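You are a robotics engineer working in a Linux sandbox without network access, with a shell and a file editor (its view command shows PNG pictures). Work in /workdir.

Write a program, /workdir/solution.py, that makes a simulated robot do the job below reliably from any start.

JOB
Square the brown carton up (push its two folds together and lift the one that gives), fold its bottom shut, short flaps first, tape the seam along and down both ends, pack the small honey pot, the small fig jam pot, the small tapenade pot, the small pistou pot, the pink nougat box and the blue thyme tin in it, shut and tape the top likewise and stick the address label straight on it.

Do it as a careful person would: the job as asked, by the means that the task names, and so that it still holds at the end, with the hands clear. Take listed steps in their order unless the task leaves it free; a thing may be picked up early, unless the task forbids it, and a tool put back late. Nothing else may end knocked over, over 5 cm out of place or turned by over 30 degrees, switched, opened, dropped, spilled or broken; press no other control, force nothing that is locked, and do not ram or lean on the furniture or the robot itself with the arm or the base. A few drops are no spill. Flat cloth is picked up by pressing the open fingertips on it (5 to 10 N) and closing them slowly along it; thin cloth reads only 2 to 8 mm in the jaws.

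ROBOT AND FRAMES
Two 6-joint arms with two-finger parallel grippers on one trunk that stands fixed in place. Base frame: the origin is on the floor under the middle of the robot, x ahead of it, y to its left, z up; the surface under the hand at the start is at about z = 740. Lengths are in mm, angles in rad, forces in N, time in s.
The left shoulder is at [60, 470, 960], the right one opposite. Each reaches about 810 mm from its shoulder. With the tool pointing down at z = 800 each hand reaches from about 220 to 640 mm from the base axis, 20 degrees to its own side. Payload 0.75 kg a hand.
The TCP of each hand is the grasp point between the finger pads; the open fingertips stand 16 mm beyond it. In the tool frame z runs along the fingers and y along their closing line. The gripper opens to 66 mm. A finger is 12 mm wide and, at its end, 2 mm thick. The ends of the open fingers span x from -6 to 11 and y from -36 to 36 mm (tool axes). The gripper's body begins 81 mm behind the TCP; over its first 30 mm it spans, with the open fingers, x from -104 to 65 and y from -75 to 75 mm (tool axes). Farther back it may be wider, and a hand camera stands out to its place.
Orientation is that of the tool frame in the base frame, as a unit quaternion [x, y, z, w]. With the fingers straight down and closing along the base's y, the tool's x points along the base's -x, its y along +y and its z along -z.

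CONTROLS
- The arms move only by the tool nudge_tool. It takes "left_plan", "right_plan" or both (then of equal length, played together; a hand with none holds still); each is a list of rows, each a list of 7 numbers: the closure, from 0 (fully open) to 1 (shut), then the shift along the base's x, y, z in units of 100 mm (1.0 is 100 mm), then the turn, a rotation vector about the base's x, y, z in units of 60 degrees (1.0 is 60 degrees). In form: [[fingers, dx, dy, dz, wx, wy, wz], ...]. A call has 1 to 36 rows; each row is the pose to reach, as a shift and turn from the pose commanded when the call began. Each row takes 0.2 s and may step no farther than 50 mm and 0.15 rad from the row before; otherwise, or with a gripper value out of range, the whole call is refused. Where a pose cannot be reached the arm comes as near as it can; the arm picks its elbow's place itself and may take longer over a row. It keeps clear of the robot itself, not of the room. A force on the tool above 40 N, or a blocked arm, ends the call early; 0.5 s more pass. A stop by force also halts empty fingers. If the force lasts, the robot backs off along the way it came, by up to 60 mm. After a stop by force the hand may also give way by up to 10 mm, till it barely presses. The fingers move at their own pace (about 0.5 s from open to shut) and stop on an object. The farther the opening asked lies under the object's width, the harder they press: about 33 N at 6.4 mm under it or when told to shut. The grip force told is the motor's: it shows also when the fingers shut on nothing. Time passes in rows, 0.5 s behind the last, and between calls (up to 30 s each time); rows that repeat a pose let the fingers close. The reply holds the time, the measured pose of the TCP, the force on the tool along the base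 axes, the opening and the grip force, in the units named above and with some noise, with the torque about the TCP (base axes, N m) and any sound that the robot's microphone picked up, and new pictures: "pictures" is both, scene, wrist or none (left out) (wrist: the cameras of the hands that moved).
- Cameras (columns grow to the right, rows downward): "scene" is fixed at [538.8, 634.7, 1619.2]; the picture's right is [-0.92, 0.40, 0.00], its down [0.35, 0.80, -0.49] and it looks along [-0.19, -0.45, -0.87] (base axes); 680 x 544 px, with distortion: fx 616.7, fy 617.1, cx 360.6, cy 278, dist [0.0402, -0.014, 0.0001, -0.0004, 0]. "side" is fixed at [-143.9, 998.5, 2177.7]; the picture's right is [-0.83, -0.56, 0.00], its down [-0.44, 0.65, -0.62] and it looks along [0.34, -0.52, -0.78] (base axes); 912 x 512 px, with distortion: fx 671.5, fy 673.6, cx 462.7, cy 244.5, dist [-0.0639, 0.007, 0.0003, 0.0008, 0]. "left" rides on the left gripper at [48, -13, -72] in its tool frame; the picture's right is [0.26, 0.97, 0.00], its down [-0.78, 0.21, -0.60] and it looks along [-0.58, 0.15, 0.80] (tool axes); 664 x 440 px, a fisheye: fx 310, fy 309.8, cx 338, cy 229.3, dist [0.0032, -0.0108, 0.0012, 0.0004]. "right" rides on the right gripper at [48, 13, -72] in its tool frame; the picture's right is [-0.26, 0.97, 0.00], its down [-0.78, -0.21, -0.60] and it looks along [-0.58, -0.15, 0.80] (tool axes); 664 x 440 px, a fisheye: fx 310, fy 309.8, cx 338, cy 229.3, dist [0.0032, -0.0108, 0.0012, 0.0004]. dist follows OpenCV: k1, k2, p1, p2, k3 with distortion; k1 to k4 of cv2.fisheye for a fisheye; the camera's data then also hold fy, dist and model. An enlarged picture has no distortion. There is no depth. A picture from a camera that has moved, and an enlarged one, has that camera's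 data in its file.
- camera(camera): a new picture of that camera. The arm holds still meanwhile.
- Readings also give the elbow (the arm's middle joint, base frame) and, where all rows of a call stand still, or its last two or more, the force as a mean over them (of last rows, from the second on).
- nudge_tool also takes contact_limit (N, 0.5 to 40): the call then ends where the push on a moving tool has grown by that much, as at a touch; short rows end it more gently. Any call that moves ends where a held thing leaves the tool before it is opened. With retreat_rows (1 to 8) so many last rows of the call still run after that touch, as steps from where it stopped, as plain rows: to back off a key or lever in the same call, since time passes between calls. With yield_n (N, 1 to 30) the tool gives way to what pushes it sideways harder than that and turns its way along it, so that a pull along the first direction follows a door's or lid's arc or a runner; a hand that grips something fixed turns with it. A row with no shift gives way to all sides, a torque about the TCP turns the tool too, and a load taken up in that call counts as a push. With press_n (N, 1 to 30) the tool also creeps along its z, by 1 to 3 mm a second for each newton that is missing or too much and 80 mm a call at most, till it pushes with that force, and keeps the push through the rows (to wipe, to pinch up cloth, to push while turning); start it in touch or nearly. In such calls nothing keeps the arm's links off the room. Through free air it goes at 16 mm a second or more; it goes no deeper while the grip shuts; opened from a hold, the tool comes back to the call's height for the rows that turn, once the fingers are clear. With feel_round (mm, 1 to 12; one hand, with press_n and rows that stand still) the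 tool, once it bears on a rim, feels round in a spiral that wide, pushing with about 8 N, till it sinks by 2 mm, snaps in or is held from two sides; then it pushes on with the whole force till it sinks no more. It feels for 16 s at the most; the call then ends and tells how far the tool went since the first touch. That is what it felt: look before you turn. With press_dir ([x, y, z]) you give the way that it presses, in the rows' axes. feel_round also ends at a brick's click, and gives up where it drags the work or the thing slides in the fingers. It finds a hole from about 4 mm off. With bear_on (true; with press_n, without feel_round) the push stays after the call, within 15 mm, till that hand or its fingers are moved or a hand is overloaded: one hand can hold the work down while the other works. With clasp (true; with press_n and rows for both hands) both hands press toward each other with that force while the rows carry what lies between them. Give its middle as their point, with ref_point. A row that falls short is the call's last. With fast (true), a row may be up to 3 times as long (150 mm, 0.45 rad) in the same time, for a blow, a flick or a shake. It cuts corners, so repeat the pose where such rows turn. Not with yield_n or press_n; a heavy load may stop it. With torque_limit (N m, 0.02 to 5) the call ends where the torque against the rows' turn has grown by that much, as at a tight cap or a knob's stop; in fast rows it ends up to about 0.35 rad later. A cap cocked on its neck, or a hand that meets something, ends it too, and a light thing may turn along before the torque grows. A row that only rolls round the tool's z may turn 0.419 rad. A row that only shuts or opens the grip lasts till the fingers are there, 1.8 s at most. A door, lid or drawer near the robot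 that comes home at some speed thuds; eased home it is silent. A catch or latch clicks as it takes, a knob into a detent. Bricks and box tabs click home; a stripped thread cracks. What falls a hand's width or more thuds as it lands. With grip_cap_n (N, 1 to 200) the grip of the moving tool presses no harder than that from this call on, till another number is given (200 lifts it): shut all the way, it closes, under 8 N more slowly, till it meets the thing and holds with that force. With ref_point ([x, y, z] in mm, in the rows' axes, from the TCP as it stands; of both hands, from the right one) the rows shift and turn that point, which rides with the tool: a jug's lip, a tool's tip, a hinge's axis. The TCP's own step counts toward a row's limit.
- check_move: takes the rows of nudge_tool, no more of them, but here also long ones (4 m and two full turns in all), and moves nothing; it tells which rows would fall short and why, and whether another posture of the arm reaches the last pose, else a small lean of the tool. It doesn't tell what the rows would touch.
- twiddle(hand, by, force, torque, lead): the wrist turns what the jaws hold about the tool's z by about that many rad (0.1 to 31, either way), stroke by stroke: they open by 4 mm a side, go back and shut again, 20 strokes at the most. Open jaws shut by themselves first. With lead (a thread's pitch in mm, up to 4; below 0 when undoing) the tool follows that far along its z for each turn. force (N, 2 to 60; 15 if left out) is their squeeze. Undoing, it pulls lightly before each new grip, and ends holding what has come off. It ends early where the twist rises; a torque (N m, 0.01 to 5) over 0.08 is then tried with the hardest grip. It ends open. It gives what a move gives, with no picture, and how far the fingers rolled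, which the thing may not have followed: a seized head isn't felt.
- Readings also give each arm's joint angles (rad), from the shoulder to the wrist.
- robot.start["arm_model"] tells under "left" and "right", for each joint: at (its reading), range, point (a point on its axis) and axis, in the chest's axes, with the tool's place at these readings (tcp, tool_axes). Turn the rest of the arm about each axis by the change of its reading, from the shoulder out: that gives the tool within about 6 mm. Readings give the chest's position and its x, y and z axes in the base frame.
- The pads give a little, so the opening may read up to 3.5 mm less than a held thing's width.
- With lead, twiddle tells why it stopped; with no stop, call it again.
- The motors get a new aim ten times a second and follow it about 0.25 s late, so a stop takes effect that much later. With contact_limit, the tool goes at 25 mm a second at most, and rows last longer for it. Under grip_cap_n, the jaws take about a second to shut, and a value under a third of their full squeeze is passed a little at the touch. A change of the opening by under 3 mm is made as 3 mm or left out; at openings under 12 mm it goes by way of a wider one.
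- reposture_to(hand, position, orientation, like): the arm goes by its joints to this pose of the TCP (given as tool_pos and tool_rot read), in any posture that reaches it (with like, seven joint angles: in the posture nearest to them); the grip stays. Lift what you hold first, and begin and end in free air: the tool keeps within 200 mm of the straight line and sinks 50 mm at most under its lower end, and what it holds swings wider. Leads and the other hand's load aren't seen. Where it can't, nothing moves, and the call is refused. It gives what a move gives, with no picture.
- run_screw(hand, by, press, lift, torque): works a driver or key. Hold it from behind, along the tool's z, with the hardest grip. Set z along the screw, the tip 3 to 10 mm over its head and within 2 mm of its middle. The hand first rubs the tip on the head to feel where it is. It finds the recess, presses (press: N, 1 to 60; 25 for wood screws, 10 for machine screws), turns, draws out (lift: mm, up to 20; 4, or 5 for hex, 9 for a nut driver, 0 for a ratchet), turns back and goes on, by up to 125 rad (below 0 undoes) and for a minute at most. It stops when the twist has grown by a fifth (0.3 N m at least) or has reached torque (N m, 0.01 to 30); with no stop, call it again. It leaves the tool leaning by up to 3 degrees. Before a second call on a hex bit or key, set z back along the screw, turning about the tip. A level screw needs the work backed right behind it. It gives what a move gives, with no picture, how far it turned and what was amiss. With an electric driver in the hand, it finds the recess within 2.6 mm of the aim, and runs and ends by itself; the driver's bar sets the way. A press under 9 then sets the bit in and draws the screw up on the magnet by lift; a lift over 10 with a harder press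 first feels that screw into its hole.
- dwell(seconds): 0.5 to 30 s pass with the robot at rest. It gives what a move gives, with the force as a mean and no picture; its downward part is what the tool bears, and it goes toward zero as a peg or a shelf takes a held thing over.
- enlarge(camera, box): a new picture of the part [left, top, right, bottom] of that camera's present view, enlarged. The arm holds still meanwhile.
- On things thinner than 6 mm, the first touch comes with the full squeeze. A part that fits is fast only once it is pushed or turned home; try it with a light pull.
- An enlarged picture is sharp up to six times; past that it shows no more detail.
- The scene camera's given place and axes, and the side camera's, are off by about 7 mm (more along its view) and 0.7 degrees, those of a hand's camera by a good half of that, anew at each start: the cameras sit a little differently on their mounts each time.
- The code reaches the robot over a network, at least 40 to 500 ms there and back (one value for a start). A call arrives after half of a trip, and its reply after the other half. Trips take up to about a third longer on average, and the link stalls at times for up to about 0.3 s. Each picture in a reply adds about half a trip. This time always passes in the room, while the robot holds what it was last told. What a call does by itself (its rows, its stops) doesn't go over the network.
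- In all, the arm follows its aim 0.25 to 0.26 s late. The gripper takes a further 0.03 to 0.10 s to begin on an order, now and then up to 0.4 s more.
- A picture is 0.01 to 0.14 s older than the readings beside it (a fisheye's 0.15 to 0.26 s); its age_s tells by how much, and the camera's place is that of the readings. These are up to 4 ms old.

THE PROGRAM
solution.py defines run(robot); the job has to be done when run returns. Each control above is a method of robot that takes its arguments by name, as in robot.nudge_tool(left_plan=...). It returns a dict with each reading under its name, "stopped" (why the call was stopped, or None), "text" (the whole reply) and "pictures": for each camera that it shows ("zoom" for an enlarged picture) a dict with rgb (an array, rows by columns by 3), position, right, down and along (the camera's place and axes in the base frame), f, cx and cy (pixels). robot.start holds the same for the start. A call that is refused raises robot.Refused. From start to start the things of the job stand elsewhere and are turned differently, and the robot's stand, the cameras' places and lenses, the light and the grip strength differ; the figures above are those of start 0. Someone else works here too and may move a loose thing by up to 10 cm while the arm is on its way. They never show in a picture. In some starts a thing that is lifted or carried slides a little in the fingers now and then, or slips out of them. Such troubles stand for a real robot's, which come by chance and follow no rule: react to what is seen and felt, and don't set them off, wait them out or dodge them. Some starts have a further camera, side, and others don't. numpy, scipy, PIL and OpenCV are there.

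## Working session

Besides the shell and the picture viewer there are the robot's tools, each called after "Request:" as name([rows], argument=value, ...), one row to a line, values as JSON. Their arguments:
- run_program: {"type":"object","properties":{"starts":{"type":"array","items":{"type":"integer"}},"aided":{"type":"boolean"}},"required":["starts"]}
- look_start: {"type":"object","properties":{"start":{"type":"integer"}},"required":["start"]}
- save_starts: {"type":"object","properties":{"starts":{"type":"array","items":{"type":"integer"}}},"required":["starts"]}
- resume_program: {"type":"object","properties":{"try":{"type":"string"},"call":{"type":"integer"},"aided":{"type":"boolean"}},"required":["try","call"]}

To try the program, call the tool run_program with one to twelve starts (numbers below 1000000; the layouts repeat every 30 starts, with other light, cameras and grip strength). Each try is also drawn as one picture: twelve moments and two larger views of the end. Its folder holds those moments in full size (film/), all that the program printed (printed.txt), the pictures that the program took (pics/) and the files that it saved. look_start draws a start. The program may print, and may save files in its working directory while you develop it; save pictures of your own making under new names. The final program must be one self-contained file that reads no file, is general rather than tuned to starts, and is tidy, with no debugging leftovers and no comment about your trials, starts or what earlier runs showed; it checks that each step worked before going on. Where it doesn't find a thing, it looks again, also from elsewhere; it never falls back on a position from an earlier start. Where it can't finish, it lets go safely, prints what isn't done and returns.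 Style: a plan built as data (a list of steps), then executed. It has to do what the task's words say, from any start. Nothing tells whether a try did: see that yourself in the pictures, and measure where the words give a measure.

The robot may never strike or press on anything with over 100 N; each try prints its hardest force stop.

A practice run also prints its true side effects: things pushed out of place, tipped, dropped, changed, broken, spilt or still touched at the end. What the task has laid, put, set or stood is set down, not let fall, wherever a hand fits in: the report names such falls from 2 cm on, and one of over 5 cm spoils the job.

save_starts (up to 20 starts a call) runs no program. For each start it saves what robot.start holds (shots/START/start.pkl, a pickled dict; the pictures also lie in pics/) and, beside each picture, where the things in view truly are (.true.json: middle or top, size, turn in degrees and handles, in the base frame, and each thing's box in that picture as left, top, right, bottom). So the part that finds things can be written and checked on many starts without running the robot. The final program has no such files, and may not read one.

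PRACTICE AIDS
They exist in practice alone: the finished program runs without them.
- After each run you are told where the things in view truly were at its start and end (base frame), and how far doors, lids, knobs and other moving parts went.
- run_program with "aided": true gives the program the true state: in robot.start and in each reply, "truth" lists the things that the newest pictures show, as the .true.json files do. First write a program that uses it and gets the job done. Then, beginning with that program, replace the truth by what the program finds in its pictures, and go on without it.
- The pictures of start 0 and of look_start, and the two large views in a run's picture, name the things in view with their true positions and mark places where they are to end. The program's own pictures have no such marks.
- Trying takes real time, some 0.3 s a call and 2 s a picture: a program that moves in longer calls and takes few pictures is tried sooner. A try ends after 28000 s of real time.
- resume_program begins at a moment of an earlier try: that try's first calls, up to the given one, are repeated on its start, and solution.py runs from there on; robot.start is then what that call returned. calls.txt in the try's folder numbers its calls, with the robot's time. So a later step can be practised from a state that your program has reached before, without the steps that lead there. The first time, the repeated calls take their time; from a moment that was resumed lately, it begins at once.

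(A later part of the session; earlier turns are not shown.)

```bash
cd /workdir && sed -n 1,345p lib/g_job.py
```

```text
# ---------------------------------------------------------------- the work

SQUARED_Y = -14  # where the carton stands once it is squared
GUN_ROLL = [(0, 0, 0), (8, 3, 0), (16, 6, 0), (30, 10, -3), (45, 15, -6), (60, 22, -10), (70, 30, -14)]  # from lying to held
GUN_CREEP = vec(8, 0, 0)  # how far the gun works its way out of the grip while taping
LANDING, TOP_END = 91, 93  # how far from the seam's middle the roller comes down on it and leaves it
LEG_START, LEG_END, LEG_PRESS = 25, 53, 5.6  # the roller's way on an end wall, below its height on the seam, and its push
TURNING_PITCHES = [(41, -49), (-49, 41), (41, 41), (-49, -49), (20, 20), (0, 0), (-25, -25)]  # of a hand that takes a thing up and sets it down
LABEL_ASIDE = 38  # from the seam to the label's middle


class Job(Eyes):
    """The steps of the job. Each looks before it acts, and checks what it has done."""

    level = 0  # how much higher than expected the right hand has felt the flat carton
    holding = False  # whether the left hand lies on the carton's flaps
    labelled = False  # whether the label has been brought to the carton
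    gun_home, stowed = None, True  # where the tape gun belongs, and whether it has been left there
    nod = slid = 0  # how far the tape gun has turned and slid in the grip
    veer = 0  # how far its roller has been seen to veer aside on the far end
    sway = drift = 0  # how far the carton's top has swayed aside on the open flaps below, and how much of that along the seam
    doubted = None  # a place at which one of the goods was not made out from close by

    def attempt(self, title, method, args):
        """Do a step. If it fails, take the hands back, look at the carton again and try anew. Tells whether it worked."""
        for again in range(5):
            try:
                if again:
                    self.recover()
                getattr(self, method)(**args)
                return True
            except Trouble as trouble:
                print(f'Could not {title}: {trouble}.')
        return False

    def recover(self):
        free = ['right'] if self.holding else HANDS
        for h in free:
            self.withdraw(h)
        if self.carton and not self.holding:
            self.see_carton('left')

    def give_up(self):
        """Put the tape gun down if it is held, and take the hands away."""
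        acts = [(self.put_gun, ())] * (self.arms['right'].load is not None) + [(self.withdraw, (h,)) for h in HANDS] + [(self.park, (HANDS,))]
        for act, args in acts:
            try:
                act(*args)
            except Trouble as trouble:
                print(f'While letting go: {trouble}.')

    def park(self, hands):
        for h in hands:
            self.travel(h, tip_at(vec(340, 340 * SIDE[h], 980), DOWN, 0))

    def pinch_flap(self, hand, pose):
        """Slide the half-open fingers over a flap's edge and shut them on it."""
        self.go(**{hand: (*pose[:2], .5)}, step=16)
        self.go(**{hand: (*pose[:2], 1)}, hold=2)
        if not 1 < self.arms[hand].gap < 6:
            raise Trouble(f'the {hand} hand missed the flap')

    # ------------------------------------------------------------ squaring

    def squaring(self, place, along, angle, press=0, bend=0, off=(0, 0), up=(0, 0)):
        """Both hands at the folds of the carton, which lay flat at this place and is open by an angle. The right one presses
        toward the wall's foot and bends the creases; the left one holds against it and slides the carton toward the table's middle."""
        origin, axes = frame(place)
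        slide = (SQUARED_Y - place[1]) * np.interp(angle, (20, 60), (0, 1))
        force = press * vec(0, cos(angle), -sin(angle)) + bend * vec(0, sin(angle), cos(angle))
        against = force[1] - .4 * force[2] * np.interp(angle, (15, 25, 60, 70, 86), (0, 1, 1, 0, -.5))
        left = vec(along, LONG + CARD * sin(angle) + off[0] + slide, 2.5 + up[0])
        right = vec(along, slide - LONG - 2 * WIDE * cos(angle) - off[1], CARD - .4 + 2 * WIDE * sin(angle) + up[1] + self.level)
        tilts = np.interp(angle, (30, 60, 84), (17, 22, 28)), np.interp(angle, (10, 45, 87, 112), (14, 35, 40, 32))
        return {'left': tip_at(origin + axes @ left, axes @ rot(X, -tilts[0]) @ aim(-Z, -Y), 1, (9, 0, 16), axes @ (-max(against, 0) * Y)),
                'right': tip_at(origin + axes @ right, axes @ rot(X, tilts[1]) @ DOWN, 0, (0, -33, 16), axes @ force)}

    def squaring_ease(self, place, along):
        way = [self.squaring(place, along, 2, off=(7, 7))] + [self.squaring(place, along, a) for a in (12, 20, 32, 50, 86)]
        rim = box_skin(flat_boxes(place)[0], 15)
        room = min(box_distance(rim, b).min() for b in self.obstacles(but=('table', 'carton')))
        return sum(self.ease(h, [w[h] for w in way], ['carton']) for h in HANDS) - max(0, .4 - room / 40) ** 2

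    def slide_flat(self):
        """Slide the flat carton, by two fingertips on it, to where the hands get at both its folds."""
        options = [(vec(x, y, 0), along) for x in (360, 380, 400) for y in range(50, 160, 10) for along in (0, -25)]
        goal, self.along = max(options, key=lambda o: self.squaring_ease(*o) - abs(o[0] - (405, 90, 0)).sum() / 5000 + o[1] / 5000)
        for _ in range(4):
            place = self.see_flat()
            if (abs(place - goal) < (10, 6, 2.5)).all():
                return

            def tips(t, up=0, force=0):
                out = {}
                for h, y in (('left', 20), ('right', -220)):
                    a, b, p = (origin + axes @ vec(0, y, 12 + up) for origin, axes in map(frame, (place, goal, place + t * (goal - place))))
                    out[h] = tip_at(p, rot(X, -8 * SIDE[h]) @ DOWN, 1, force=force * (.4 * (t > 0) * (b - a) / max(norm(b - a), 5) - Z))
                return out

            for h in HANDS:
                self.travel(h, tips(0, 70)[h], tips(1)[h])
            self.go(**tips(0), step=15)
            self.go(**tips(0, 0, 9))
            self.level = np.clip(self.lag('right')[2], -2.5, 2.5)
            self.go(**{h: [tips(t, 0, 9)[h] for t in (.02, .25, .5, .75, 1)] for h in HANDS}, step=8)
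            self.go(**{h: [tips(1)[h], tips(1, 70)[h]] for h in HANDS}, step=15)
            self.flat, self.things['carton'] = goal, flat_boxes(goal)
        raise Trouble('the flat carton does not slide into place')

    def square(self):
        """Push the two folds together, lift the right one, and bend the walls on past square so that they stay."""
        def hands(*state, **more):
            return self.squaring(self.flat, self.along, *state, **more)

        def opening(*angles):
            way = [hands(a, np.interp(a, (60, 86, 95, 102, 112, 125), (16, 25, 25, 15, 8, 3)), .089 * min(a, 62) + cos(a)) for a in angles]
            return {h: [w[h] for w in way] for h in HANDS}

        def in_folds():
            return sum(norm(self.lag(h)[1:]) for h in HANDS) < 10

        for h in HANDS:
            self.travel(h, hands(2, off=(7, 7), up=(60, 60))[h], *opening(12, 50, 86, 135)[h])
        self.go(**hands(2, off=(7, 7), up=(6, 5)), step=12)
        self.settle(*HANDS)
        self.go(**hands(2, off=(7, 7)), step=3)
        self.go(**hands(2), step=3)
        self.go(**hands(2, 16), hold=1)
        caught = in_folds()
        if caught:
            self.go(**opening(7), step=3, hold=1)
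            self.go(**opening(12, 20, 30), step=6)
        if not in_folds():
            back = [hands(a) for a in (30, 20, 10) if caught] + [hands(4), hands(4, off=(8, 8)), hands(4, off=(8, 8), up=(60, 60))]
            self.go(**{h: [w[h] for w in back] for h in HANDS}, step=10)
            self.slide_flat()
            self.level += 1 if caught else -1.5
            raise Trouble('the flat carton does not open')
        self.go(**opening(45, 60, 72, 86), step=8)
        self.go(left=hands(86, off=(14, 0), up=(3, 0))['left'], right=opening(94)['right'], step=5)
        self.go(left=[hands(86, off=(y, 0), up=(z, 0))['left'] for y, z in ((18, 45), (95, 150), (190, 230))])
        self.go(right=opening(102, 112, 125, 135.5)['right'], step=8)
        self.call('dwell', seconds=7)
        self.go(right=[hands(a, 0, bend, up=(0, up))['right'] for a, bend, up in ((130, 3, 1), (115, 1, 1), (100, 0, 2), (90, 0, 3), (78, 0, 4))], step=6)
        self.go(right=hands(76, off=(0, 20), up=(0, 50))['right'], step=12)
        self.expect(Carton((self.flat[0], SQUARED_Y), rot(Z, self.flat[2]) @ LYING))
        if abs(self.see_carton('left').skew) > 18:
            raise Trouble('the carton does not stay square')

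    # ------------------------------------------------------------ moving the carton

    def tip(self, place, axes, contact):
        """Clasp the carton by its sides, lift it a little, tip it by a quarter turn and set it down at a place."""
        start = self.carton
        if start.axes[:, 2] @ axes[:, 2] > .7:
            return
        across = np.round(start.axes.T @ Y * .7)
        half, before = abs(across @ vec(LONG, WIDE, 0)) + 1.5, start.axes @ across
        yaw = wrap(heading(axes @ across) - heading(before))
        turn = np.degrees(logm(rot(Z, -yaw) @ axes @ start.axes.T) @ before)
        down = -Z * np.sign(start.axes[2, 2] + axes[2, 2])

        def hands(t, up=0, out=0, force=0):
            carton = start.but(start.middle[:2] + t * (place - start.middle[:2]), rot(Z, yaw * t) @ rot(before, turn * t) @ start.axes)
            p, side, eye = carton.at(*contact) + up * Z, carton.axes @ across, carton.axes @ down
            lean = 11 * eye[2]
            return {'left': tip_at(p + (half + out) * side, aim(-cos(lean) * side - sin(lean) * eye, eye), 0, force=-force * side),
                    'right': tip_at(p - (half + out) * side, aim(cos(11) * side - sin(11) * Z, -Z), 1, force=force * side)}

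        way = [hands(0, 0, 0, 10)] + [hands(t, 15, 0, 10) for t in np.linspace(0, 1, 10)] + [hands(1, 0, 0, 10)]
        for h in HANDS:
            self.travel(h, hands(0, 15, 25)[h], *[w[h] for w in way])
        self.go(**hands(0, 0, 3), step=10)
        self.guesses = [start.but(place, axes)]
        self.go(**way[0])
        self.go(**way[1], step=12)
        self.go(**{h: [w[h] for w in way[2:]] for h in HANDS}, step=12, turn=5)
        self.go(**hands(1))
        self.go(**hands(1, 15, 25), step=10)
        self.expect(self.guesses.pop())
        self.see_carton('left')

    def other_end(self):
        """From here on, work on the end that is still open."""
        self.expect(Carton(self.carton.middle, self.carton.axes @ rot(Y, 180), lower=90))
        self.drift = 0

    def swing(self, place):
        """Take the carton by a long flap and turn it till its seam runs away from the robot."""
        start = self.carton

        def hand(t, back=0, grip=1, up=0):
            carton = start.but(start.middle[:2] + t * (place - start.middle[:2]), rot(Z, (1 - t) * heading(start.axes[:, 0])))
            crease, axes = carton.flap('left')
            R = carton.axes @ rot(Y, 15 - 37 * t) @ DOWN
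            return tip_at(crease + 66 * axes[:, 1] - back * R[:, 2] + up * Z, R, grip)

        self.park(['right'])
        self.travel('left', hand(0, 55, .5), hand(.5), hand(1))
        self.pinch_flap('left', hand(0))
        self.go(left=[hand(t, up=2) for t in np.linspace(0, 1, 6)] + [hand(1)], step=12, turn=4)
        self.go(left=hand(1, 0, .6), hold=2)
        self.go(left=[hand(1, 42, .6), (hand(1, 42)[0] + vec(-20, 50, 10), None)])
        self.expect(start.but(place, EYE3))
        self.see_carton('left')

    def push(self, hand, wall, place, slope):
        """Push the upright carton by a wall to a place, with the tips of an open hand that slopes down toward it."""
        start = self.carton

        def at(t, out=0, up=0, force=0):
            carton = start.but(start.middle[:2] + t * (place - start.middle[:2]), rot(Z, heading(start.axes[:, 0]) * max(0, 1 - 2 * t)))
            middle, axes, _ = carton.wall(wall)
            away = axes[:, 2]
            return tip_at(middle + (CARD / 2 + out) * away + (24 + up) * Z, aim(-cos(slope) * away - sin(slope) * Z, -Z), 0, (-2, 0, 16), -force * away)

        self.travel(hand, at(0, 25, 25), at(0), at(1))
        self.go(**{hand: [at(0, 5)] + [at(t, force=2) for t in (.25, .5, 1)]}, step=8)
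        self.go(**{hand: at(1, 25, 25)})
        self.expect(start.but(place, EYE3))
        self.see_carton(hand)

    def shove(self, hand, place, slope):
        """Push the carton sideways to a place, and then away from the robot if it has come too near."""
        self.park([OTHER[hand]])
        self.push(hand, hand, place, slope)
        if self.carton.middle[0] < place[0] - 9:
            self.push(hand, 'near', vec(place[0], self.carton.middle[1]), 62)
        if norm(self.carton.middle[:2] - place) > 20:
            raise Trouble('the carton does not slide into place')

    # ------------------------------------------------------------ the flaps

    def spread(self):
        """Bend the left flap a little outward: the carton has stood on it, and the short flaps catch on it if it leans in."""
        carton = self.carton

        def pinch(angle, back=0, grip=1, force=0):
            crease, axes = carton.flap('left', angle)
            return tip_at(crease + (66 + back) * axes[:, 1], carton.axes @ rot(X, angle) @ DOWN, grip, force=force * axes[:, 2])

        self.travel('left', pinch(0, 60, .5), pinch(0), pinch(-16))
        self.pinch_flap('left', pinch(carton.flaps['left']))
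        self.go(left=pinch(-16, force=1), step=6, hold=2)
        self.go(left=[pinch(-3), pinch(-3, 0, .5)], step=6, hold=2)
        self.go(left=pinch(-3, 60, .5))
        self.expect(carton.but(left=-3))
        if self.see_carton('left').flaps['left'] > 1.5:
            raise Trouble('the left flap still leans in')

    def fold_short(self, most, tilts, lean, aside):
        """Push both short flaps in at once, on past level, so that they stay well bent. The left hand takes the far one.
        Tilts, lean and aside give, over the flaps' angle, how each hand stands to get there."""
        carton = self.carton

        def hand(h, angle, off=3, up=65):
            name = 'far' if h == 'left' else 'near'
            crease, axes = carton.flap(name, angle)
            out, side = carton.wall(name)[1][:, 2], carton.axes[:, 1] * SIDE[h]
            tilt, over, along = (np.interp(angle, (0, 45, 80, most), row[h]) for row in (tilts, lean, aside))
            back = cos(tilt) * (cos(over) * Z + sin(over) * side) + sin(tilt) * out
            return tip_at(crease + up * axes[:, 1] + off * axes[:, 2] + along * side, aim(-back, -out), 1, (9 if angle < tilt + 45 else 4, 0, 16))

        def both(angles, *more):
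            return {h: [hand(h, a, *more) for a in angles] for h in HANDS}

        for h in HANDS:
            self.travel(h, hand(h, 0, 16, 105 if tilts[h][0] < 20 else 80), *both((0, 60, most))[h])
        self.go(**both([0], 14), step=10)
        self.go(**both(np.linspace(0, most, 10)), step=8, hold=1)
        rest = .58 * (most - 9)
        self.go(**both(np.linspace(most, rest - 12, 6)), step=10)
        self.go(**both([rest - 20], 25, 85))
        self.expect(carton.but(far=rest, near=rest, skew=0))
        seen = self.see_carton('left')
        if min(seen.flaps['far'], seen.flaps['near']) < 35:
            raise Trouble('the short flaps do not stay bent')

    def holder(self, x, y, z, force=0, along=0, grip=0):
        """The left hand lying low across the carton's end, its fingertips at this place above the creases."""
        axes = self.carton.axes
        return tip_at(self.carton.at(x, y, RIM + z), axes @ aim(-sin(60) * Y - cos(60) * Z, Z), grip, (0, 0, 16), axes @ vec(along, 0, -force))

    def fold_long(self, tilt, most, eye):
        """Hold the short flaps down, fold each long flap over them by its end, and leave the left hand lying on both."""
        carton = self.carton

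        def presser(z):
            R = carton.axes @ rot(X, max(0, z - 50) * .3) @ aim(-Z, Y)
            return tip_at(carton.at(0, -20 - max(0, z - 65) / 2, RIM + z), R, 0)

        def pinch(h, angle, back=0, grip=1):
            crease, axes = carton.flap(h, angle)
            R = carton.axes @ rot(X, angle * SIDE[h]) @ aim(sin(tilt) * X - cos(tilt) * Z, eye * Z)
            return tip_at(crease + 70 * axes[:, 1] - 78 * carton.axes[:, 0] - back * R[:, 2], R, grip)

        def fold(h):
            first = carton.flaps[h]
            self.travel(h, pinch(h, first, 65, .5), *[pinch(h, a) for a in (first, 40, most)])
            self.pinch_flap(h, pinch(h, first))
            self.go(**{h: [pinch(h, a) for a in np.linspace(first, most, 6)[1:]]}, step=10)

        def on_flap(angle, off=3):
            return self.holder(15, WIDE + 2 - 60 * sin(angle) + off * cos(angle), 60 * cos(angle) + off * sin(angle))

        rest, short_free = carton.flaps['left'], carton.flaps['right'] < 20
        if short_free:
            self.travel('right', presser(120), presser(0))
            self.go(right=[presser(90), presser(65)])
            self.go(right=presser(-10), step=10)
            self.expect(carton.but(far=96, near=96))
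            fold('left')
            rest = max(rest, .58 * (most - 9))
            self.go(left=[pinch('left', most - 15), pinch('left', rest)], step=10)
            self.go(left=pinch('left', rest, 0, .6), hold=2)
            self.go(left=pinch('left', rest, 65, .6))
            self.expect(self.carton.but(left=rest))
        self.travel('left', on_flap(rest, 50), on_flap(90))
        self.go(left=[on_flap(rest, 8)] + [on_flap(a) for a in np.linspace(rest, 90, 5)] + [self.holder(15, 37, 3, 6)], step=10)
        self.expect(self.carton.but(left=89))
        if short_free:
            self.go(right=[presser(5), presser(65), presser(90), presser(120)])
        fold('right')
        height = 72 * cos(most) / sin(most) + 2
        self.go(left=[self.holder(15, 37, 3), self.holder(15, 35, height + 20), self.holder(15, -25, height + 16), self.holder(15, -25, height)], step=10)
        self.go(right=pinch('right', most, 0, .85), hold=2)
        self.go(right=[pinch('right', most, 38, .85), (pinch('right', most, 38)[0] + vec(-8, -25, 50), None)])
        self.hold_down()
        self.see_carton('right')
        self.holding = True

    def hold_down(self):
        self.go(left=[self.holder(12, -18, 3), self.holder(12, -18, 3, 10)], step=5, hold=1)
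        if self.lag('left')[2] > 16:
            raise Trouble('the flaps do not go down')
        self.expect(self.carton.but(far=90, near=90, left=90, right=90))

    # ------------------------------------------------------------ the tape

    def gun_pose(self, roll, pitch, yaw, up=0, aside=0):
        """The right hand with the gun at its place on the table, rolled onto its belly and raised by its handle."""
        origin, axes = frame(self.gun)
        G = axes @ rot(Z, yaw) @ rot(Y, pitch) @ rot(X, roll)
        origin = origin + axes @ vec(-min(10, roll), aside, up - (GUN_RIM @ G.T)[:, 2].min())
```

```bash
cd /workdir && sed -n 346,700p lib/g_job.py
```

```text
        return origin + G @ GUN_HOLD, G @ GUN_GRIP

    def take_gun(self):
        arm = self.arms['right']
        if arm.load:
            self.put_gun()
        self.see_gun(self.gun, (110, 110, 45), 320)
        p, R = self.gun_pose(0, 0, 0)
        self.travel('right', (p + 90 * Z, R, .3), (p, R))
        self.go(right=(p + 55 * Z, R))
        self.settle('right')
        seen = place_gun(self.view('right'), self.gun, (12, 12, 4))
        if seen is None:
            raise Trouble('the tape gun is not where it was')
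        if self.gun_home is None or self.stowed and norm((seen - self.gun_home)[:2]) > 35:
            self.gun_home = seen
        self.gun, self.stowed = seen, False
        p, R = self.gun_pose(0, 0, 0)
        self.go(right=[(p + 30 * Z, R), (p, R)], step=12)
        self.go(right=(p, R, 1), hold=3, limits={'grip_cap_n': 200})
        if not 18 < arm.gap < 28:
            raise Trouble('the hand missed the tape gun')
        del self.things['gun']
        self.nod = self.slid = 0
        arm.cargo = (np.vstack([box_skin(b) for b in GUN_BOXES]) - GUN_HOLD) @ GUN_GRIP
        self.go(right=[self.gun_pose(*r) for r in GUN_ROLL[1:]], step=10, turn=4)
        arm.load = .4, GUN_GRIP.T @ vec(85, 15, -3)
        self.go(right=self.gun_pose(75, 35, -14, 100), step=10)
        self.gun = self.gun_home - GUN_CREEP

    def put_gun(self):
        arm = self.arms['right']
        self.go(right=self.gun_pose(*GUN_ROLL[-1], 25), step=15)
        self.go(right=self.gun_pose(*GUN_ROLL[-1]), step=6)
        arm.unload()
        self.go(right=[self.gun_pose(*r) for r in GUN_ROLL[-2::-1]], step=10, turn=4)
        self.go(right=(None, None, .3), hold=2)
        self.shift('right', 90 * Z)
        self.things['gun'] = gun_boxes(self.gun)

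    def stow_gun(self):
        """Put the tape gun down, and see that it lies where it belongs."""
        if not self.arms['right'].load:
            self.take_gun()
        self.put_gun()
        self.see_gun(self.gun, (110, 110, 45), 320)
        self.stowed = norm((self.gun - self.gun_home)[:2]) < 35 and abs(self.gun - self.gun_home)[2] < 20
        if not self.stowed:
            raise Trouble('the tape gun is not back in its place')

    def roller(self, x, z, pitch, along=0, down=0):
        """The right hand with the gun's roller at this place on the seam, where it pushes along it and down.
        Under load the gun twists, nods and slides in the grip, and the hand makes up for that."""
        G = self.carton.axes @ rot(Y, pitch) @ rot(X, 90)
        reach, force = -G @ GUN_HOLD, self.carton.axes @ vec(along, 0, -down)
        torque = np.cross(reach, force) / 1000
        moment = (torque + np.cross(G @ vec(85, 15, 0), 3.9 * Z) / 1000) @ G[:, 2]
        twist = np.sign(moment) * np.interp(abs(moment), (0, .5, .8, 1.1), (0, 1.5, 9.5, 14))
        return (self.carton.at(x, self.sway, RIM + 2 + ROLLER + z) - reach - self.slid * G[:, 0],
                G @ rot(Z, twist) @ rot(Y, -self.nod) @ GUN_GRIP, None, np.r_[force, torque])

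    def tape(self, **how):
        """Tape the seam and both ends, take the hands back, and see that the strip is there."""
        arm = self.arms['right']
        if self.nod or not arm.load:
            self.take_gun()
        if not self.holding:
            self.travel('left', self.holder(12, -40, 110), self.holder(12, -15, 3))
            self.go(left=self.holder(12, -40, 70), step=10)
            self.hold_down()
        self.holding, self.guesses = False, [self.carton.but(left=53, right=53)]
        try:
            self.roll_tape(**how)
        finally:
            p, R = arm.pose()
            x = (p - R @ GUN_GRIP.T @ GUN_HOLD - self.carton.middle) @ self.carton.axes[:, 0]
            out = -25 if x < -LONG else 10 if x > LONG else 0
            self.go(right=[(p + self.carton.axes @ vec(out, 0, 7), R, None, NO_PUSH), self.roller(x + 1.8 * out, 32, np.interp(x, (-100, 0), (60, 90))),
                           self.roller(min(x + 1.8 * out, 80), 100, 55)], step=8)
            x, y, _ = (self.arms['left'].tip() - self.carton.middle) @ self.carton.axes
            self.go(left=[self.holder(x, y, 3), self.holder(x - 10, y + 40, 70)])
            self.go(right=[self.gun_pose(85, 40, -5, 260, 170), self.gun_pose(75, 35, -14, 100)], step=15)
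        if min(self.see_carton('left').flaps.values()) < 90:
            raise Trouble('the flaps have sprung open')
        for part, point, where in (('seam', (0, 0, RIM), (130, 60, 280)), ('near', (-LONG, 0, RIM - 25), (125, 30, 230)),
                                   ('far', (LONG, 0, RIM - 25), (68, 30, 220))):
            self.find(f'the tape ({part})', lambda view: is_taped(view, self.carton, part), 'left', self.carton.at(*point), *where)

    def roll_tape(self, weight, lead, pitch):
        """Roll a strip up the far end, along the seam and down the near end, and cut it there, while the left hand bears on
        the flaps with a weight. The roller starts a lead to the right, as it veers left. On the near end the gun has this pitch."""
        carton, end, off, self.sway = self.carton, LONG + CARD + ROLLER, np.zeros(2), 0

        def roller(x, z, *more):
            return self.roller(x + off[0], z + off[1], *more)

        def lag():
            return self.lag('right', -GUN_HOLD @ GUN_GRIP) @ carton.axes

        def press(way, x, z, pitch, along, down, nod=0):
            """Press the roller this way on a face, and note how far from its expected place that is met."""
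            touch = roller(x, z, pitch)
            self.nod += nod
            self.go(right=[touch, roller(x, z, pitch, along, down)], step=5, turn=3)
            if lag() @ way > 13:
                raise Trouble('the roller slipped off the carton')
            off[:] += np.clip(lag() @ way, -12, 12) * way[::2]
            self.go(right=roller(x, z, pitch, along, down), step=5)

        def aside(view, z):
            return roller_aside(view, carton, LANDING, z, lag()[1]) - lag()[1]

        def steer(right):
            self.nod += np.degrees(right / -GUN_HOLD[0])

        x, y, _ = (self.arms['left'].tip() - carton.middle) @ carton.axes
        self.go(left=self.holder(x, y, 3, weight, 3))
        self.go(right=[roller(end, 45, 80), roller(LANDING, 35, 100), roller(LANDING, 16, 100)], step=20, turn=4)
        steer(.6 * aside(self.view('left'), 14 + lag()[2]) + lead + self.veer)
        self.go(right=[roller(LANDING + 15, 22, 95), roller(end + 16, 18, 85), roller(end + 10, -LEG_END, 92), roller(end + 5, -LEG_END, 92)],
                step=15, turn=4)
        press(-X, end, -LEG_END, 92, -LEG_PRESS, 0)
        self.go(right=roller(end, -12, 92, -LEG_PRESS), step=5)
        off[0], self.nod, self.slid = 0, self.nod + 4, 5
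        self.go(right=[roller(end - 8, -17, 96), roller(end - 8, 14, 100), roller(LANDING, 14, 100)], step=6, turn=3)
        press(-Z, LANDING, 0, 100, -1, 8)
        view = self.view('left')
        left, sway = aside(view, 0), top_aside(view, carton)
        steer(left)
        self.sway, self.veer = sway, self.veer + np.clip(left / 2, -4, 6) * (abs(left) < 20)
        if abs(left - sway) > 5:
            self.go(right=[roller(LANDING, 5, 100), roller(LANDING, 0, 100), roller(LANDING, 0, 100, -1, 8)], step=5)
        self.go(left=[self.holder(x, y, 10), self.holder(x, 10, 14), self.holder(0, 58, 14), self.holder(0, 58, 3, 14)], step=8)
        self.sway += self.drift / 2
        self.go(right=roller(-TOP_END, 0, 100, -1, 8), step=8)
        self.go(right=[roller(-TOP_END, 1, 100), roller(-97, 3, 70), roller(-97, 3, pitch)], left=self.holder(0, 58, 3, weight, -3), step=10, turn=5)
        self.sway = top_aside(self.view('left'), carton)
        self.drift = self.sway - sway
        self.go(right=[roller(-112, 3, pitch), roller(-end - 6, -9, pitch), roller(-end - 6, -LEG_START, pitch)], step=5)
        off[1] -= np.clip(lag()[2], 0, 8)
        press(X, -end, -LEG_START, pitch, LEG_PRESS, 1, 6)
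        self.go(right=roller(-end, -LEG_END, pitch, LEG_PRESS, 1), step=5)
        self.go(right=[roller(-end, -LEG_END, 48, 5), roller(-end - 2, -LEG_END, 56, 4), roller(-end - 5, -LEG_END, 64, 4)], step=8, turn=4)

    # ------------------------------------------------------------ the goods

    def pack(self, name, spot, grips):
        """Set one of the goods on a spot of the carton's floor. Grips are the ways the hand can stand there: yaw, pitch, lean."""
        end, span = self.carton.at(*spot, CARD / 2 - SHORT_RIM), 120 if name in self.packed else 30
        if name not in self.packed:
            self.fetch(name, end, grips)
        self.packed[name] = self.find(f'the packed {name}', lambda view: place_good(view, name, end, span, end[2]), 'left', self.carton.middle, 110, 82, 300)

    def grasp(self, name, width, skin):
        """Shut the left hand gently on one of the goods, which has this width between the fingers and these points on its skin."""
        arm = self.arms['left']
        if self.lag('left')[2] > 7:
            raise Trouble(f'the fingers did not get round the {name}')
        self.go(left=(None, None, 1), hold=5, limits={'grip_cap_n': 12})
        if abs(arm.gap - width + 2) > 6:
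            self.release(width + 17)
            raise Trouble(f'the hand missed the {name}')
        self.things.pop(name, None)
        arm.cargo, arm.load = (skin - arm.goal[0]) @ arm.goal[1], (.1, 16 * Z)

    def release(self, gap):
        self.arms['left'].unload()
        self.go(left=(None, None, max(0, 1 - gap / 66)), hold=3, limits={'grip_cap_n': 200})

    def turn_over(self, name, lid):
        """Move one of the goods from where it lies to a free spot of the board, with a quarter turn toward upright if there
        is room for that. Takes the way that its top is thought to face, and gives the way it faces then."""
        size, (middle, lying), picks = GOODS[name], self.see_fallen(name, lid), []

        def hand(p, R, closed=0):
            return [tip_at(p + 8 * R[:, 2] + up * Z, R, closed) for up in (75, 0)]

        def ease(p, R):
            return self.ease('left', hand(p, R), [name, 'board'])

        for turn, k, side in product(range(0, 180, 20) if size is POT and abs(lying[2, 2]) > .5 else [0], range(3), (1, -1)):
            axes = rot(Z, turn) @ lying
            for pitches in TURNING_PITCHES * int(size[k] < 50 and abs(axes[2, k]) < .5):
                before, after = (aim(-Z, side * np.cross(axes[:, k], Z)) @ rot(Y, pitch) for pitch in pitches)
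                turned = after @ before.T @ axes
                picks.append((ease(middle, before) + .06 * turned[2, 2] - .03 * abs(turned[2, 1]), before, after, turned, size[k]))
        _, before, after, turned, width = max(picks, key=lambda pick: pick[0])
        above, down = hand(middle, before, None)
        self.travel('left', *hand(middle, before))
        self.settle('left')
        self.go(left=down, step=8)
        self.grasp(name, width, box_skin((middle, lying, .45 * size), 15))
        puts = [(vec(*spot, BOARD + abs(turned[2]) @ size / 2 - 3), rot(Z, yaw)) for spot in self.spots for yaw in range(0, 360, 30)]
        end, yaw = max(puts, key=lambda put: ease(put[0], put[1] @ after) + (turned[2, 2] < .5) * ease(put[0] + 5 * Z, put[1] @ before) / 4)
        try:
            self.go(left=above, step=15)
            self.travel('left', *hand(end, yaw @ after, 1))
            self.settle('left')
            self.go(left=hand(end, yaw @ after, None)[1], step=8)
        except Trouble:
            if self.arms['left'].load:
                self.go(left=[above, down], step=15)
            raise
        finally:
            self.release(66)
        self.shift('left', 75 * Z, step=15)
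        self.goods[name], self.things[name] = end * [1, 1, 0], [(end, yaw @ turned, size / 2)]
        return yaw @ turned[:, 2]

    def stand_up(self, name):
        """The place of one of the goods. If it is not seen standing where it was, it is sought and turned till it stands."""
        lid = Z
        for _ in range(6):
            if lid[2] > .5:
                with suppress(Trouble):
                    return self.see_good(name, self.goods[name], 300)
            lid = self.turn_over(name, lid)
        raise Trouble(f'the {name} does not stand up')

    def fetch(self, name, end, grips):
        arm, carton, size = self.arms['left'], self.carton, GOODS[name]
        hold = vec(0 if size is POT else 14, 0, size[2] - 18)

        def closure(spare):
            return max(0, 1 - (size[1] + spare) / 66)

        def hand(p, axes, grip, up=0, closed=None):
            return tip_at(p + axes @ hold + up * Z, axes @ grip, closed)

        def way(place, turn, grip):
            start, axes = frame((*place[:2], place[2] + turn), BOARD)
            back, clear = wrap(heading(carton.axes[:, 0]) - place[2] - turn), (start[1] - carton.middle[1] - 195) / (start[1] - end[1])
            return [hand(start, axes, grip, up, closed) for up, closed in ((60, closure(17)), (40, None), (0, None), (60, None))] + [
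                hand(start + t * (end - start), rot(Z, back * t) @ axes, grip, 205) for t in np.linspace(np.clip(clear, 0, .5), 1, 4)]

        place = self.stand_up(name)
        options = [(turn, rot(Z, yaw) @ aim(-Z, X) @ rot(Y, pitch) @ rot(X, lean), k) for k, (yaw, pitch, lean) in enumerate(grips)
                   for turn in range(0, 360, 20 if size is POT else 180)]
        turn, grip, _ = max(options, key=lambda o: self.ease('left', way(place, *o[:2]), [name, 'board']) - abs(wrap(place[2] + o[0])) / 20000 - .03 * o[2])
        above, hover, *rest = way(place, turn, grip)
        if self.ease('left', [above, rest[0]], [name, 'board']) < -.16:
            self.turn_over(name, Z)
            raise Trouble(f'the {name} stood too near other things')
        self.travel('left', above, *rest, hand(end, carton.axes, grip))
        self.go(left=hover, step=15)
        self.settle('left')
        seen = place_good(self.view('left'), name, place, 30, BOARD)
        if seen is None and self.doubted is not None and norm((place - self.doubted)[:2]) < 4:
            seen = place
        if seen is None or norm((seen - place)[:2]) > 14 or abs(wrap(seen[2] - place[2], 180)) > 12:
            self.doubted = place
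            raise Trouble(f'the {name} is not where it was')
        place = vec(*seen[:2], place[2] + wrap(seen[2] - place[2], 180))
        _, hover, down, *carry = way(place, turn, grip)
        self.go(left=[hover, down], step=8)
        self.grasp(name, size[1], box_skin(good_box(name, place), 15))
        inside = (arm.skin(arm.follow([*carry, hand(end, carton.axes, grip)], arm.q)[-1:], size[1] + 8)[0] - carton.middle) @ carton.axes
        inside = inside[inside[:, 2] < RIM + FLAP]
        middle = end - carton.axes @ ((inside.min(0) + inside.max(0)) / 2 * [1, 1, 0])
        try:
            self.go(left=[*carry, hand(middle, carton.axes, grip, 205)])
            self.settle('left')
            self.go(left=[hand(p, carton.axes, grip, up) for p, up in ((middle, 56), (end, 50), (end, 10))], step=12)
            self.go(left=hand(end, carton.axes, grip, -5), step=4)
            if self.lag('left')[2] > 16:
                raise Trouble(f'the {name} does not reach the floor of the carton')
        except Trouble:
            here = arm.pose()[0]
            if arm.load:
                back = carry[:1] + [w for w in carry[1:] if norm((w[0] - down[0])[:2]) < norm((here - down[0])[:2])]
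                self.go(left=[(vec(*here[:2], back[-1][0][2]), None), *back[::-1], down], step=15)
            elif abs(here[1] - carton.middle[1]) < WIDE:
                self.packed[name] = end
            self.release(size[1] + 12)
            raise
        arm.unload()
        self.packed[name] = end
        self.go(left=hand(end, carton.axes, grip, -3, closure(9)), hold=3)
        self.go(left=[hand(p, carton.axes, grip, up) for p, up in ((end, 40), (middle, 56), (middle, 205))], step=15, limits={'grip_cap_n': 200})

    # ------------------------------------------------------------ the label

    def wiper(self, x, y, z, force=0):
        return self.holder(x, LABEL_ASIDE + y, 3 + z, force, grip=.6)

    def see_label(self, z, droop, span):
        """How far the label is off its place, z above the carton and drooping by an angle, as the left hand's camera sees it."""
        p, level = self.carton.at(0, LABEL_ASIDE, RIM + 2 + z), rot(self.carton.axes[:, 1], -droop)
        place = vec(*p[:2], heading(self.carton.axes[:, 0]))

        def measure(view):
            view.camera = p + level @ (view.camera[0] - p), level @ view.camera[1]
            return place_label(view, place, span, p[2])

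        return self.find('the label', measure, 'left', p, 130, 70, 260) - place

    def lay_label(self):
        """Take the label by its free end, lay it along the seam on one flap and press its other end on."""
        self.label = self.find('the label', lambda view: place_label(view, self.label, (110, 110, 25)), 'right', vec(*self.label[:2], LABEL_TOP), 160, 60, 240)
        origin, axes = frame(self.label, LABEL_TOP)
        self.things['feeder'], off = feeder_boxes(self.label), np.zeros(3)

        def hand(tilt):
            return rot(Y, tilt) @ rot(Z, -15) @ aim(X, Y)

        def pinch(x, z, tilt, grip=None):
            return tip_at(origin + axes @ vec(x - LABEL_HALF[0] + 13, 0, z), axes @ hand(tilt), grip)

        def lay(x, z, tilt):
            turn = rot(Z, -off[2])
            middle = self.carton.at(0, LABEL_ASIDE, RIM + 2 + z) - turn @ vec(*off[:2], 0)
            return tip_at(middle + turn @ self.carton.axes[:, 0] * x, turn @ self.carton.axes @ hand(tilt))

        self.travel('right', pinch(-38, 15, 22, .6), pinch(0, 0, 22), lay(-38, 70, 5), lay(-42, 6, 22))
        self.go(right=pinch(-25, 6, 22))
        self.settle('right')
        self.go(right=pinch(0, 0, 22), step=8)
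        self.go(right=(None, None, 1), hold=3)
        self.go(right=[pinch(-4, 8, 19), pinch(-15, 38, 14)], step=5)
        self.go(right=[pinch(-25, 90, 8), lay(-38, 70, 5)], step=15)
        self.settle('right')
        try:
            off[:] = self.see_label(60, 16, (25, 25, 27))
        except Trouble:
            self.go(right=[pinch(-25, 90, 8), pinch(-15, 38, 14), pinch(0, 2, 20), pinch(0, 2, 20, .6), pinch(-38, 15, 22)], step=10)
            raise
        self.labelled, self.things['label'] = True, [box((-60, -50, 0), (60, 50, 70), self.carton.at(0, LABEL_ASIDE, RIM), self.carton.axes)]
        self.travel('left', self.wiper(27, 120, 70), self.wiper(27, 0, 0))
        del self.things['label']
        self.go(right=lay(-38, 45, 7), step=10)
        self.go(right=[lay(-38, 28, 7), lay(-41, 14, 15), lay(-42, 6, 22)], step=4, turn=3)
        self.go(left=[self.wiper(27, 0, 30), self.wiper(27, 0, 0), self.wiper(27, 0, 0, 8)], step=10)
        self.go(left=self.wiper(12, 0, 0, 8), step=5)
        self.go(right=(None, None, .85), hold=2)
        self.go(right=[lay(-68, 6, 22), lay(-74, 25, 22)], step=5)
        self.go(right=[lay(-85, 50, 22), lay(-115, 85, 22)])

    def stick_label(self):
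        """Lay the label on, wipe it down from end to end, and see that it is straight."""
        if self.labelled:
            self.travel('left', self.wiper(12, 0, 50), self.wiper(12, 0, 0))
            self.go(left=[self.wiper(12, 0, 0), self.wiper(12, 0, 0, 8)], step=10)
        else:
            self.lay_label()
        self.go(left=[self.wiper(-34, 0, 0, 8), self.wiper(34, 0, 0, 8)], step=8)
        self.go(left=[self.wiper(34, 0, 0), self.wiper(34, 0, 20), self.wiper(20, 130, 90)])
        if abs(self.see_label(0, 0, (40, 40, 27))[2]) > 8:
            raise Trouble('the label is not straight')
```

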